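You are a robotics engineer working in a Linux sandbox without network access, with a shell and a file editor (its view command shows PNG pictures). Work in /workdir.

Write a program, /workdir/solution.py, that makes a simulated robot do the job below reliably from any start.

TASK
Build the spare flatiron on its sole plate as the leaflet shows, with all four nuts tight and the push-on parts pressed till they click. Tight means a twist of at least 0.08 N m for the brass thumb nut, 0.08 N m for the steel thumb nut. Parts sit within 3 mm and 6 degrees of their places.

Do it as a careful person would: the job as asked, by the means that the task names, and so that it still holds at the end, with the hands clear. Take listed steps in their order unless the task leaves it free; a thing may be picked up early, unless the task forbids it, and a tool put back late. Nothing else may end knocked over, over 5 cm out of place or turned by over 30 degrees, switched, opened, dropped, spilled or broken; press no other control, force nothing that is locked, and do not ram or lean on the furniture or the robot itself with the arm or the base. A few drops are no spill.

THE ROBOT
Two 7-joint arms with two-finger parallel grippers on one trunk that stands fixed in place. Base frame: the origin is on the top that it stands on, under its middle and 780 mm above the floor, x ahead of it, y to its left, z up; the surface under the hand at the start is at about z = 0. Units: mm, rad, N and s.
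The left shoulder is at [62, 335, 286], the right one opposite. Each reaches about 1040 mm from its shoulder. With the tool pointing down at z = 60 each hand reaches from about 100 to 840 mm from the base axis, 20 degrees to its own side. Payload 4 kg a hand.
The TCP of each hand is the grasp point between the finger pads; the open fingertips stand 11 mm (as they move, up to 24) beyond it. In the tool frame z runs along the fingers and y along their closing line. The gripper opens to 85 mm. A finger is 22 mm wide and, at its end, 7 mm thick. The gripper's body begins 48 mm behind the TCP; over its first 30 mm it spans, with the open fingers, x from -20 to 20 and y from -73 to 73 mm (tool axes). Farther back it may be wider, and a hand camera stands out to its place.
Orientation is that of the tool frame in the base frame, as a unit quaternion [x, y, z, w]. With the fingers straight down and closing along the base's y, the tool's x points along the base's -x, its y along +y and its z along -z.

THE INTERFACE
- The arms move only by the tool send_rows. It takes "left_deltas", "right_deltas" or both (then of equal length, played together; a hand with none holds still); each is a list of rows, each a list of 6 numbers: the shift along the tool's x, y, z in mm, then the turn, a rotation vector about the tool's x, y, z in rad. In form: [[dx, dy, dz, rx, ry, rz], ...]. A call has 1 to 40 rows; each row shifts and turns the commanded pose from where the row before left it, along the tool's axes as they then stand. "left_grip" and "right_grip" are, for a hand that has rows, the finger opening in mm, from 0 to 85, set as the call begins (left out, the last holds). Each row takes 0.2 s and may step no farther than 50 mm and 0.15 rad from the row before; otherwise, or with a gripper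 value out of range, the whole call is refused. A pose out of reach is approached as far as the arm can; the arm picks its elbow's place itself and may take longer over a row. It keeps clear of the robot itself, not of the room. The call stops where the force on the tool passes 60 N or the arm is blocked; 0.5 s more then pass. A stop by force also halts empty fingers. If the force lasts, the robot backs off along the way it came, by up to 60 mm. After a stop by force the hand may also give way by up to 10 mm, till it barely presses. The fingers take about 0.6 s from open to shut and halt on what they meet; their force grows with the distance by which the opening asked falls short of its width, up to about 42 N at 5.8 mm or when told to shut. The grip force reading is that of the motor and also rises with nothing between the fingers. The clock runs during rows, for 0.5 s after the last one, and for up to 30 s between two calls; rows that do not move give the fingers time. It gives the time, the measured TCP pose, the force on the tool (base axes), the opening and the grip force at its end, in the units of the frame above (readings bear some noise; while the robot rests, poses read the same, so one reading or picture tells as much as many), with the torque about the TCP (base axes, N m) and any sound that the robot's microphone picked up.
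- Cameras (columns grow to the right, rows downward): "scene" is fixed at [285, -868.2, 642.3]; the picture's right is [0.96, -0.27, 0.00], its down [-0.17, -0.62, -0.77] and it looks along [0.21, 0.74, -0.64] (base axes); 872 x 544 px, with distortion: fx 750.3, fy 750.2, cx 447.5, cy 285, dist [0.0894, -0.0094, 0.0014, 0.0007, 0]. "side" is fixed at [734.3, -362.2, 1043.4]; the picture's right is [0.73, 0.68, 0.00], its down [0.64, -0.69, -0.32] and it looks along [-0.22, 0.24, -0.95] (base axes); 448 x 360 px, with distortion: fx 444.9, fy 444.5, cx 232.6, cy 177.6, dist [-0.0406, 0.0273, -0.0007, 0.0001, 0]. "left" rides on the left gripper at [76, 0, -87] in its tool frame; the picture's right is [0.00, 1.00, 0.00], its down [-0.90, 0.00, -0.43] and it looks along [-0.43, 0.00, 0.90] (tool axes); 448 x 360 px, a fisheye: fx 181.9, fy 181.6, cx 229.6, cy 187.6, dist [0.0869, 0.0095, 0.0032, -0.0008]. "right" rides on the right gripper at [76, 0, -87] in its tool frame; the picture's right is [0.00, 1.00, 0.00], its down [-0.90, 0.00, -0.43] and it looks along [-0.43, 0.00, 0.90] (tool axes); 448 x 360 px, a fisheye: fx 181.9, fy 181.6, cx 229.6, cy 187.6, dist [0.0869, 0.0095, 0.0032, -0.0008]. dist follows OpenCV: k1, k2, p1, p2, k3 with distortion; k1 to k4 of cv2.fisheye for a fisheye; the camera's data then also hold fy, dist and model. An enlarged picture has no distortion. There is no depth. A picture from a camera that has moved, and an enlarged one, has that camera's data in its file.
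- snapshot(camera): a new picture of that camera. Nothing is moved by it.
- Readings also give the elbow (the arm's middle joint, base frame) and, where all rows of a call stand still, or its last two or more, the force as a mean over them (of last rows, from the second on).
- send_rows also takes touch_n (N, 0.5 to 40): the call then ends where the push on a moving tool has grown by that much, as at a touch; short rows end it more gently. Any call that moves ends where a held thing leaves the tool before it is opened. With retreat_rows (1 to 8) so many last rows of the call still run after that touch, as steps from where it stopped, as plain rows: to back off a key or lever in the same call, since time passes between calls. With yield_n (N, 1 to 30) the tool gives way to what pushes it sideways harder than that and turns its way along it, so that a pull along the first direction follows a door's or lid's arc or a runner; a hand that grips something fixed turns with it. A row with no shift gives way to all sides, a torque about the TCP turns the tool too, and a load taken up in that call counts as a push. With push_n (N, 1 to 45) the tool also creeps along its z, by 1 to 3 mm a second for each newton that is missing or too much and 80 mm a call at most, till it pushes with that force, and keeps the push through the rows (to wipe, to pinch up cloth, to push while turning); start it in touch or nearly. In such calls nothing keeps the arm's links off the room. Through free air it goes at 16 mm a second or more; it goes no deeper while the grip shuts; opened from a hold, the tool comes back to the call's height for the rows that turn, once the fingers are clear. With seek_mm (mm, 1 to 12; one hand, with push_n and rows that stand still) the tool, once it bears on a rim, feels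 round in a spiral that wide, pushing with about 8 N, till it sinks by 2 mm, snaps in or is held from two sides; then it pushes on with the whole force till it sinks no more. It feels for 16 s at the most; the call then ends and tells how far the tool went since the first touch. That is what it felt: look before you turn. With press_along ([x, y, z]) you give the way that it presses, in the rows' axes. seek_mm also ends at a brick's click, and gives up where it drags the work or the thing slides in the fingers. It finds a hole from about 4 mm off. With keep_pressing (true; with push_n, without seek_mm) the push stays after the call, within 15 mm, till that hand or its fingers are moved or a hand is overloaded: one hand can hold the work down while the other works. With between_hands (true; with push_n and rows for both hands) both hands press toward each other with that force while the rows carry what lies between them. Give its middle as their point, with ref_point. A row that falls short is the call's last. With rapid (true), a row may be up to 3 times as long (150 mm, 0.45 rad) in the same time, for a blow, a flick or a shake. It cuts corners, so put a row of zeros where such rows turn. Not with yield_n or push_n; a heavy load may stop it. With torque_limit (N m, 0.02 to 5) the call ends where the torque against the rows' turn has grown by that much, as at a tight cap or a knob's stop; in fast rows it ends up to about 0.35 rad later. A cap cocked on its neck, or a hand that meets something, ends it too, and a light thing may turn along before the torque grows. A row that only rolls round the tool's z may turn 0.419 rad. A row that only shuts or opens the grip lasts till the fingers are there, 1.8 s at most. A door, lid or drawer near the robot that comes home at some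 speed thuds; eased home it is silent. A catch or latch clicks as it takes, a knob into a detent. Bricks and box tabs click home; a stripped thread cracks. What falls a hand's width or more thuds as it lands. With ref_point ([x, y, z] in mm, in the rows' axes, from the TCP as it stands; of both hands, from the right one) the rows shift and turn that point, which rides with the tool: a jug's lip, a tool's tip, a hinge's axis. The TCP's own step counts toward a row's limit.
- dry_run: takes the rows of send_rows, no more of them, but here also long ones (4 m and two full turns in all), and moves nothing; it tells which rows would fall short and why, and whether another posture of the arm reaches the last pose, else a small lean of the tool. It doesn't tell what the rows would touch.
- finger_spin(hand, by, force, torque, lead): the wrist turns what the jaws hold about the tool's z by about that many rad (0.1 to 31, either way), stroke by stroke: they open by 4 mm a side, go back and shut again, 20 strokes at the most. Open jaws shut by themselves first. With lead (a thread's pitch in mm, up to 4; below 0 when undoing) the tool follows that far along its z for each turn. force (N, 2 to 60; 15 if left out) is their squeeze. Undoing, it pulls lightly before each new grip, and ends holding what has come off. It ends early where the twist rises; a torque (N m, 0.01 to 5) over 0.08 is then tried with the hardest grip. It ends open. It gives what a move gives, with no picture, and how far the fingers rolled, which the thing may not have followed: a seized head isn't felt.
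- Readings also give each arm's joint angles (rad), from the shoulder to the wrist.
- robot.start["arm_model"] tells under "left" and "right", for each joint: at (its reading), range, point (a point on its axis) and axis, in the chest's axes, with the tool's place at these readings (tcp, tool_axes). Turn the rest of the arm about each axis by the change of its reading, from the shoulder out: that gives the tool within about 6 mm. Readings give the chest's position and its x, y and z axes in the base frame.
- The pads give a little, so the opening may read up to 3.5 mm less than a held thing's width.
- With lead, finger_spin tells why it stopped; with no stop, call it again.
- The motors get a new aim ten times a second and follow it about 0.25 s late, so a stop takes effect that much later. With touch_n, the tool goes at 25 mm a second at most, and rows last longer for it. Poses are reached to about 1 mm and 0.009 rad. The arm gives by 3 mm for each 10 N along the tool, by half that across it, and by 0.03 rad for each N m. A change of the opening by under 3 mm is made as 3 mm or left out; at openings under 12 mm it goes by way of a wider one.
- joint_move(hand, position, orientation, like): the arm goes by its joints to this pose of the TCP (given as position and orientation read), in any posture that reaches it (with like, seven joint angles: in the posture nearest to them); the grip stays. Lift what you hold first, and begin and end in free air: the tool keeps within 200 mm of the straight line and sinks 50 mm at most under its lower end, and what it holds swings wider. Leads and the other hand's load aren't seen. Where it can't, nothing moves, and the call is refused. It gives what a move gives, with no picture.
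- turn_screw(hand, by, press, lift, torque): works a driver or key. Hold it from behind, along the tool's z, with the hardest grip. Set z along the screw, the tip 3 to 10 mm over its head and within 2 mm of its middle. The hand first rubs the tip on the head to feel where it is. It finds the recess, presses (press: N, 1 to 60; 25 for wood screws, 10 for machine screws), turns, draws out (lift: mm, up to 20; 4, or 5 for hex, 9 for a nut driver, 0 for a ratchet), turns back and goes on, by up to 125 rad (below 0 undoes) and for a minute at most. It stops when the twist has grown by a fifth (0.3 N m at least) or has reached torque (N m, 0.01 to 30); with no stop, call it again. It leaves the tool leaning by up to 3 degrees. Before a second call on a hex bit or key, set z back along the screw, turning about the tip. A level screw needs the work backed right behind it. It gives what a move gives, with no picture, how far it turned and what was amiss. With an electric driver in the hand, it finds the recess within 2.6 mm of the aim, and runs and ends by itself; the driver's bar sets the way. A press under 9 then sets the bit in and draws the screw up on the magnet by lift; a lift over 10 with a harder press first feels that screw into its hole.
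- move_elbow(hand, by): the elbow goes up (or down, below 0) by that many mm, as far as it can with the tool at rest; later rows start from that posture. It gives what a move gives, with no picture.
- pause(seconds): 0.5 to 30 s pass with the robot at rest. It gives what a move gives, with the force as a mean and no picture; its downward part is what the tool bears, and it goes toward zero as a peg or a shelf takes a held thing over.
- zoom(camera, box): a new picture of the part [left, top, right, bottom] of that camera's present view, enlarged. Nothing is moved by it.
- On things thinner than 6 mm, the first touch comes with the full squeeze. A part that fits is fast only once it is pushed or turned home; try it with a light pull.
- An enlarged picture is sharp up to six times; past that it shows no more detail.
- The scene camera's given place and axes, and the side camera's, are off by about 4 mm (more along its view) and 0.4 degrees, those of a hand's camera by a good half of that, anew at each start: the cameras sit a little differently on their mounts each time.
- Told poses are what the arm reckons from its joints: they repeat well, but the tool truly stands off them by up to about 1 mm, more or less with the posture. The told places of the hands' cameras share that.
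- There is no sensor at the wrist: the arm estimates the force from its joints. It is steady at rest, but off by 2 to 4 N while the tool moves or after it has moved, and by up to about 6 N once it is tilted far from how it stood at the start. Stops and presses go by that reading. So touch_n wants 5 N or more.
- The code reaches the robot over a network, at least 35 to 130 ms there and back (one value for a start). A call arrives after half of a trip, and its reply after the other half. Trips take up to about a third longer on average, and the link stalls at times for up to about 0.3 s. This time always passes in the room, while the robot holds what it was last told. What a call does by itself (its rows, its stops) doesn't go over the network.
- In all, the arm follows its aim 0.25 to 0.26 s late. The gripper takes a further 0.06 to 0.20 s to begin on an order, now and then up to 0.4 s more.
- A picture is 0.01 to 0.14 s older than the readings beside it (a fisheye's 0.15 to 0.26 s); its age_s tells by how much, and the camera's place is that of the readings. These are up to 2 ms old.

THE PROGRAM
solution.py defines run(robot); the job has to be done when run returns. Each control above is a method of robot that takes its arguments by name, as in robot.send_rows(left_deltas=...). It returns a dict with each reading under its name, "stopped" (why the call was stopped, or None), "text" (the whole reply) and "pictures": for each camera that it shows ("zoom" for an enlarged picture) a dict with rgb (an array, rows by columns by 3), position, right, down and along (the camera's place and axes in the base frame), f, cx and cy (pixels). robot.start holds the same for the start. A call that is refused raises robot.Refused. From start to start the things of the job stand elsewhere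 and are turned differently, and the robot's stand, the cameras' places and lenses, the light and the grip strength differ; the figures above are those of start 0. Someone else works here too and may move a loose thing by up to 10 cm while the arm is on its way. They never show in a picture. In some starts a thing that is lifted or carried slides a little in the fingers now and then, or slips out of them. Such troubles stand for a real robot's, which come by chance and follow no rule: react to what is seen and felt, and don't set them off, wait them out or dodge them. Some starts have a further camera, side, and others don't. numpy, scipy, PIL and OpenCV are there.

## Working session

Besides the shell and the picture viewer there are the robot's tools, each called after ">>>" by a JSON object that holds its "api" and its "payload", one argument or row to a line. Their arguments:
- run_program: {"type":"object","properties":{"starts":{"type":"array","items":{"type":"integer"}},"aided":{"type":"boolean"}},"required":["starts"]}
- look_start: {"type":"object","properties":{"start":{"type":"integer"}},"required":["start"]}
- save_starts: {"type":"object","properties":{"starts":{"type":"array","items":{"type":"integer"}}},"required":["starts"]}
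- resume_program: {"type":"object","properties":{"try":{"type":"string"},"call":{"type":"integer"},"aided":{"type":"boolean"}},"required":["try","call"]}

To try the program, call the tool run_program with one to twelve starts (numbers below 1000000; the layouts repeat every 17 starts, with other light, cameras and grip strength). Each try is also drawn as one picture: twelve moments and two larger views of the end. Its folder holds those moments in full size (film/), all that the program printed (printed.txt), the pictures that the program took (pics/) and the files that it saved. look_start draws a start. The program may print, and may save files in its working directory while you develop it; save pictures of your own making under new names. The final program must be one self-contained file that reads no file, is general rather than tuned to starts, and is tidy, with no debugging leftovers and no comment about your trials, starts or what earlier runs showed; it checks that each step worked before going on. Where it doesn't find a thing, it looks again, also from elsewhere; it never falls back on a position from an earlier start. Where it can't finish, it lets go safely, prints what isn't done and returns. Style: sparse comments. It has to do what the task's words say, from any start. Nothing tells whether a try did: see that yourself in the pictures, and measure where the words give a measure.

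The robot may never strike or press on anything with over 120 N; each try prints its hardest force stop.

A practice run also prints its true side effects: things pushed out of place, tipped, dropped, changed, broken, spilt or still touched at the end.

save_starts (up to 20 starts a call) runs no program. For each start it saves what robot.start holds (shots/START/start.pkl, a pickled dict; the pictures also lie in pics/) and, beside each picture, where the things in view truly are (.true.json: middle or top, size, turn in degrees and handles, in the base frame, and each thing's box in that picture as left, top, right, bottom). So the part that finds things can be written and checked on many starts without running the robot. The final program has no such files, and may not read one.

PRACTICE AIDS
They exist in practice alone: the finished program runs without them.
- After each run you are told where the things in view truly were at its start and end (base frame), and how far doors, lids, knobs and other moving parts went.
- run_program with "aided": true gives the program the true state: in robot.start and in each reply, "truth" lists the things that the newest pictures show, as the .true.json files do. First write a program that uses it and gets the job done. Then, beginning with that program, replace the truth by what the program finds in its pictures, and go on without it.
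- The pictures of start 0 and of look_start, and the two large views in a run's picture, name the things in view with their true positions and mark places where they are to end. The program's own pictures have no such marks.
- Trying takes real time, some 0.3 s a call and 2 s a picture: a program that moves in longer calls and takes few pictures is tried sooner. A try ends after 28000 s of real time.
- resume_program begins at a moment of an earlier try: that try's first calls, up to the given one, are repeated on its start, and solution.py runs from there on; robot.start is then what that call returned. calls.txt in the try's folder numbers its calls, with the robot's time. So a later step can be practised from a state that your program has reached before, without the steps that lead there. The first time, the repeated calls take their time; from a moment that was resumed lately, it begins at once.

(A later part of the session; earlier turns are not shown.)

View /workdir/pics/a.png

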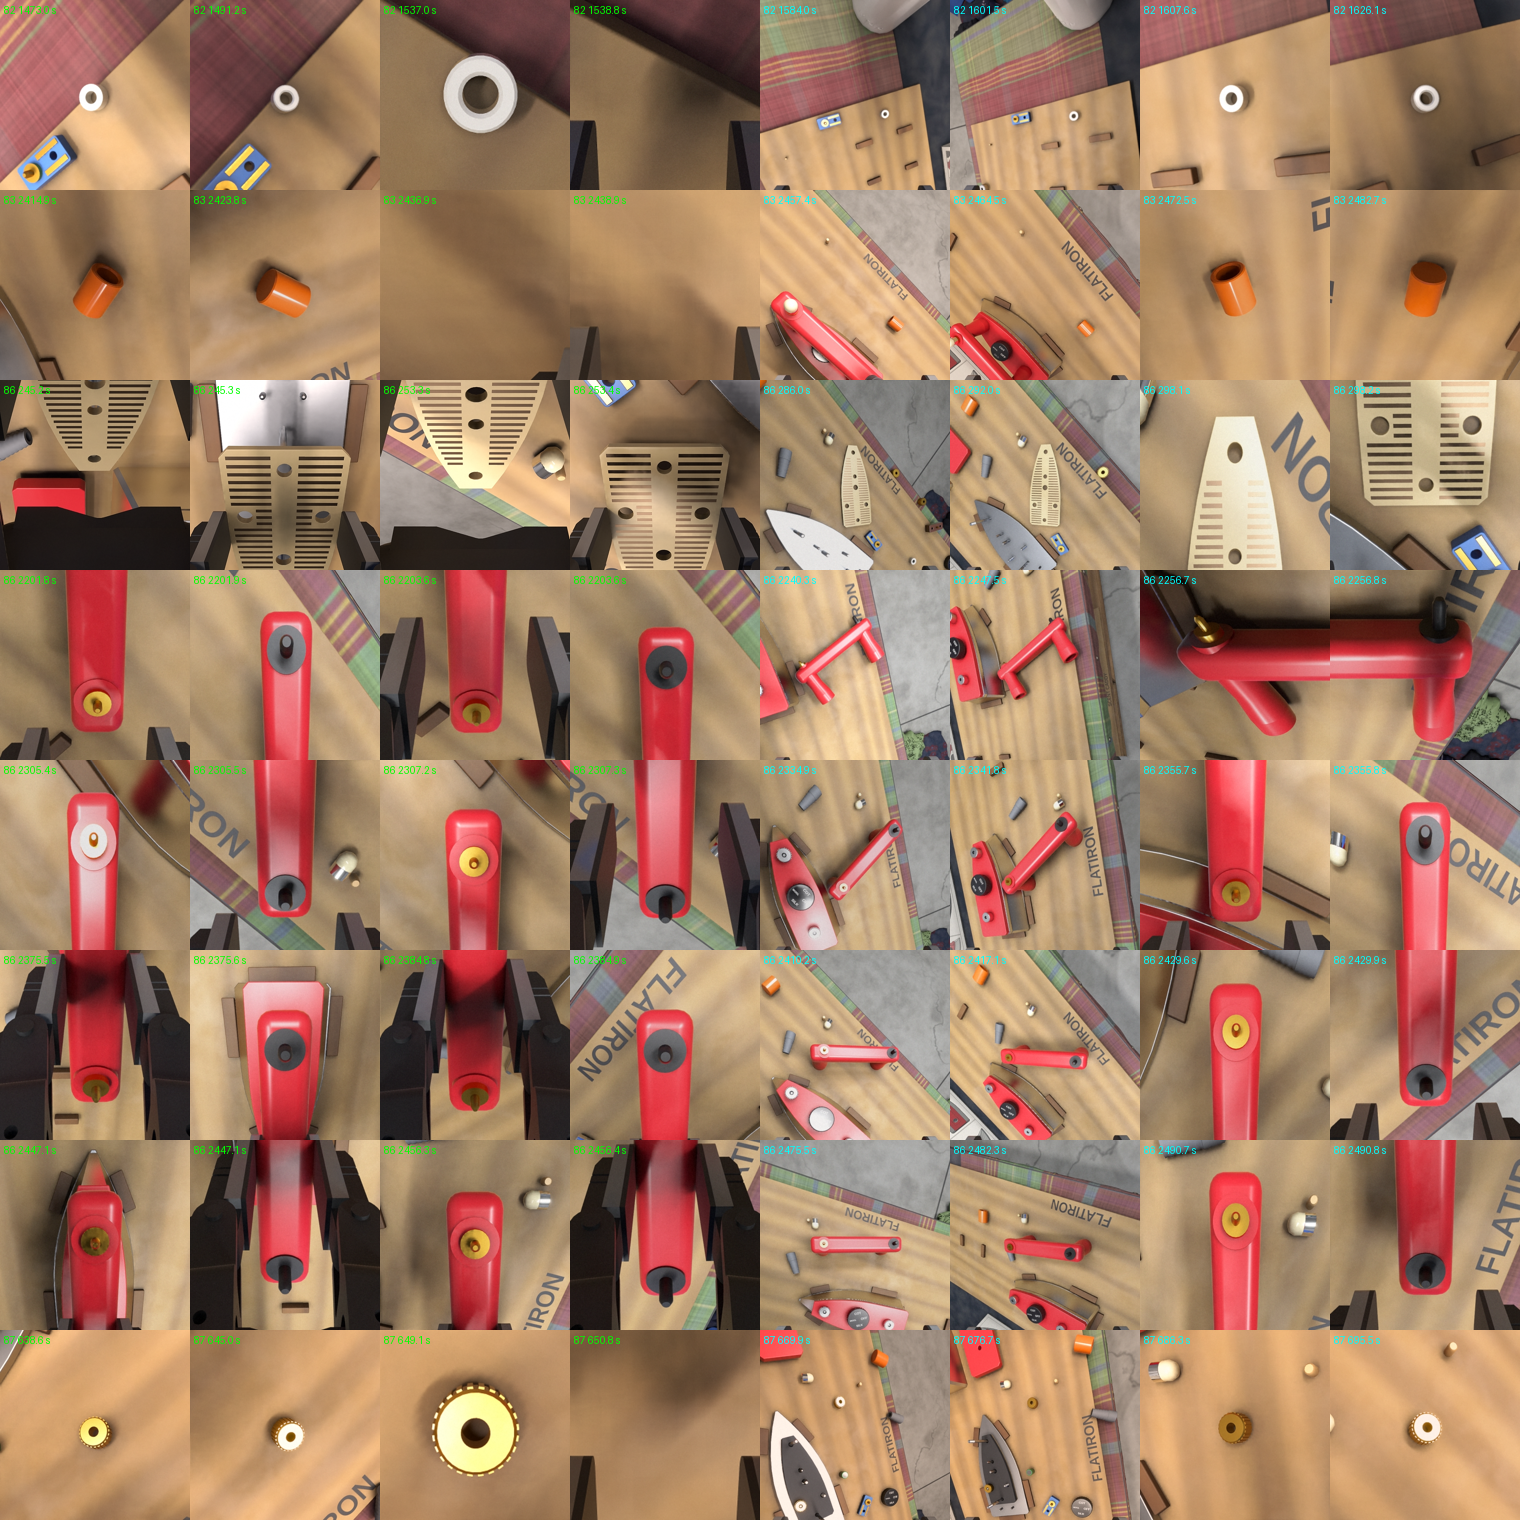

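View /workdir/pics/b.png

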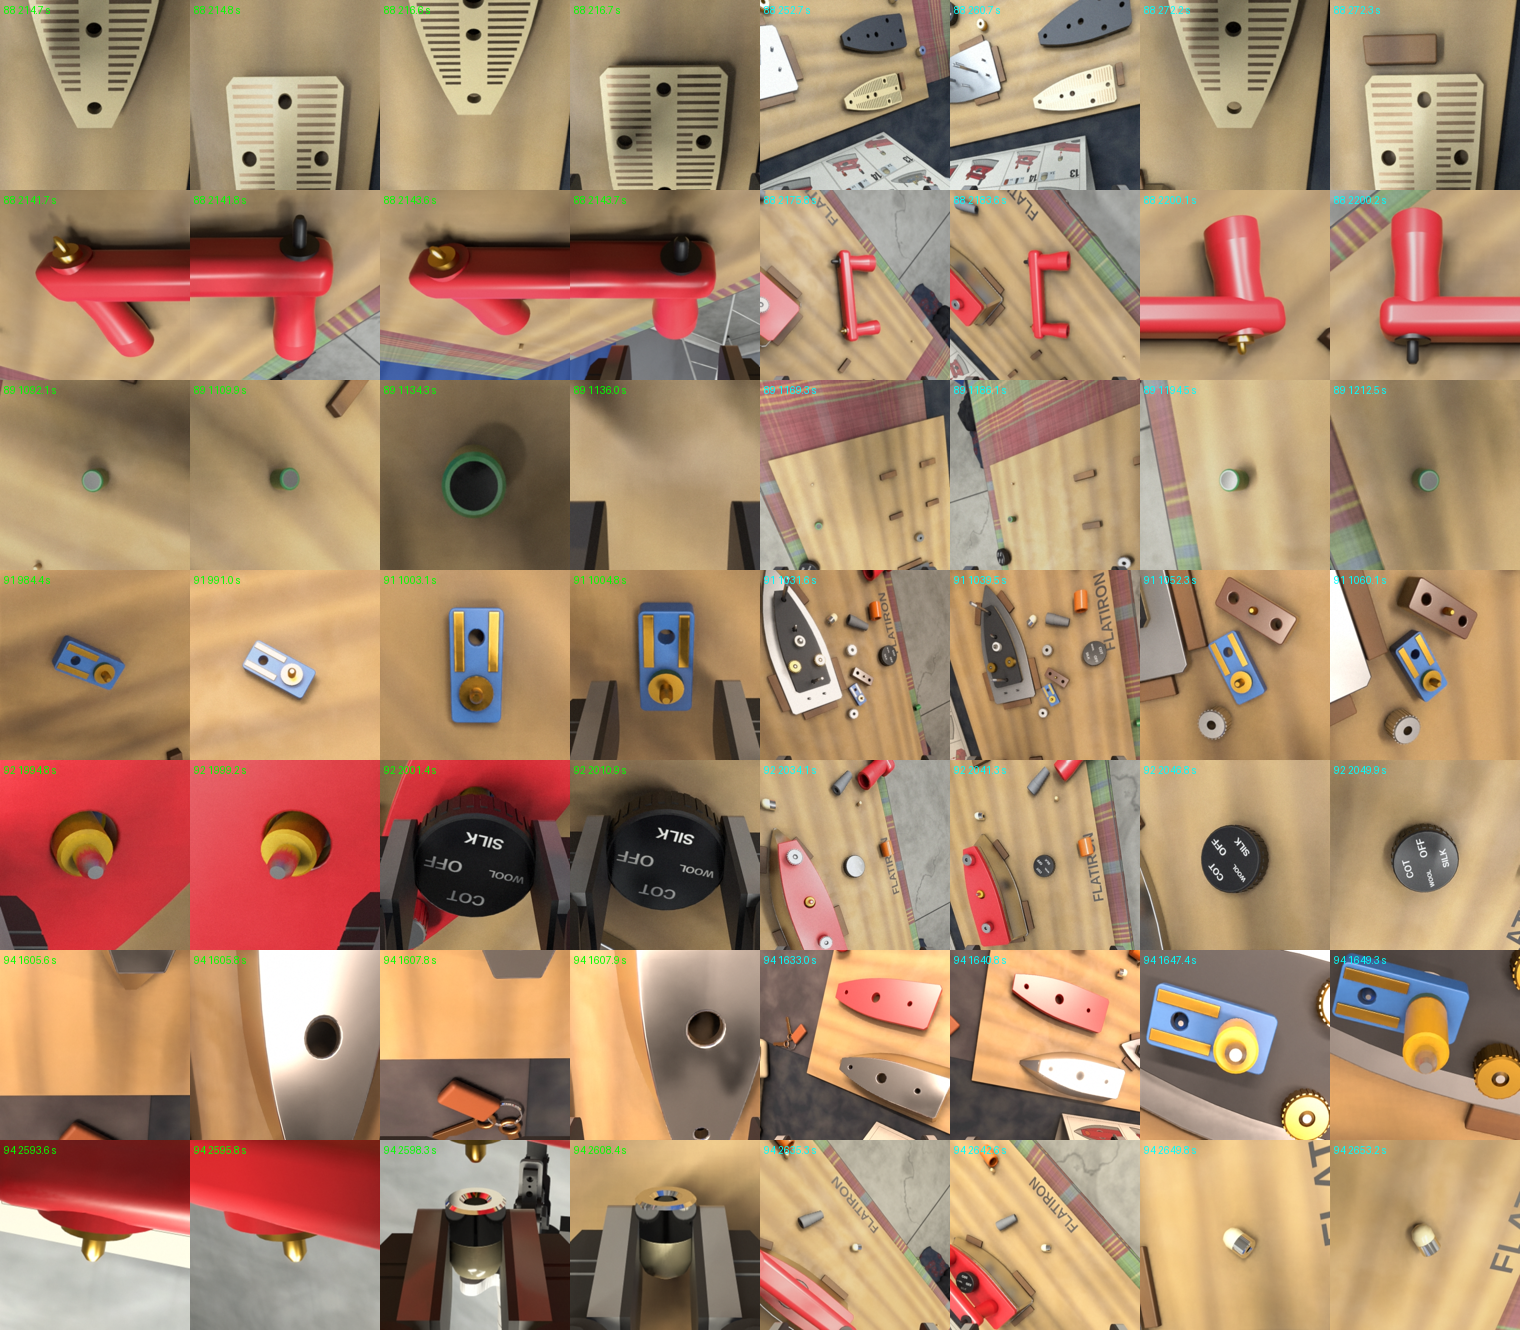

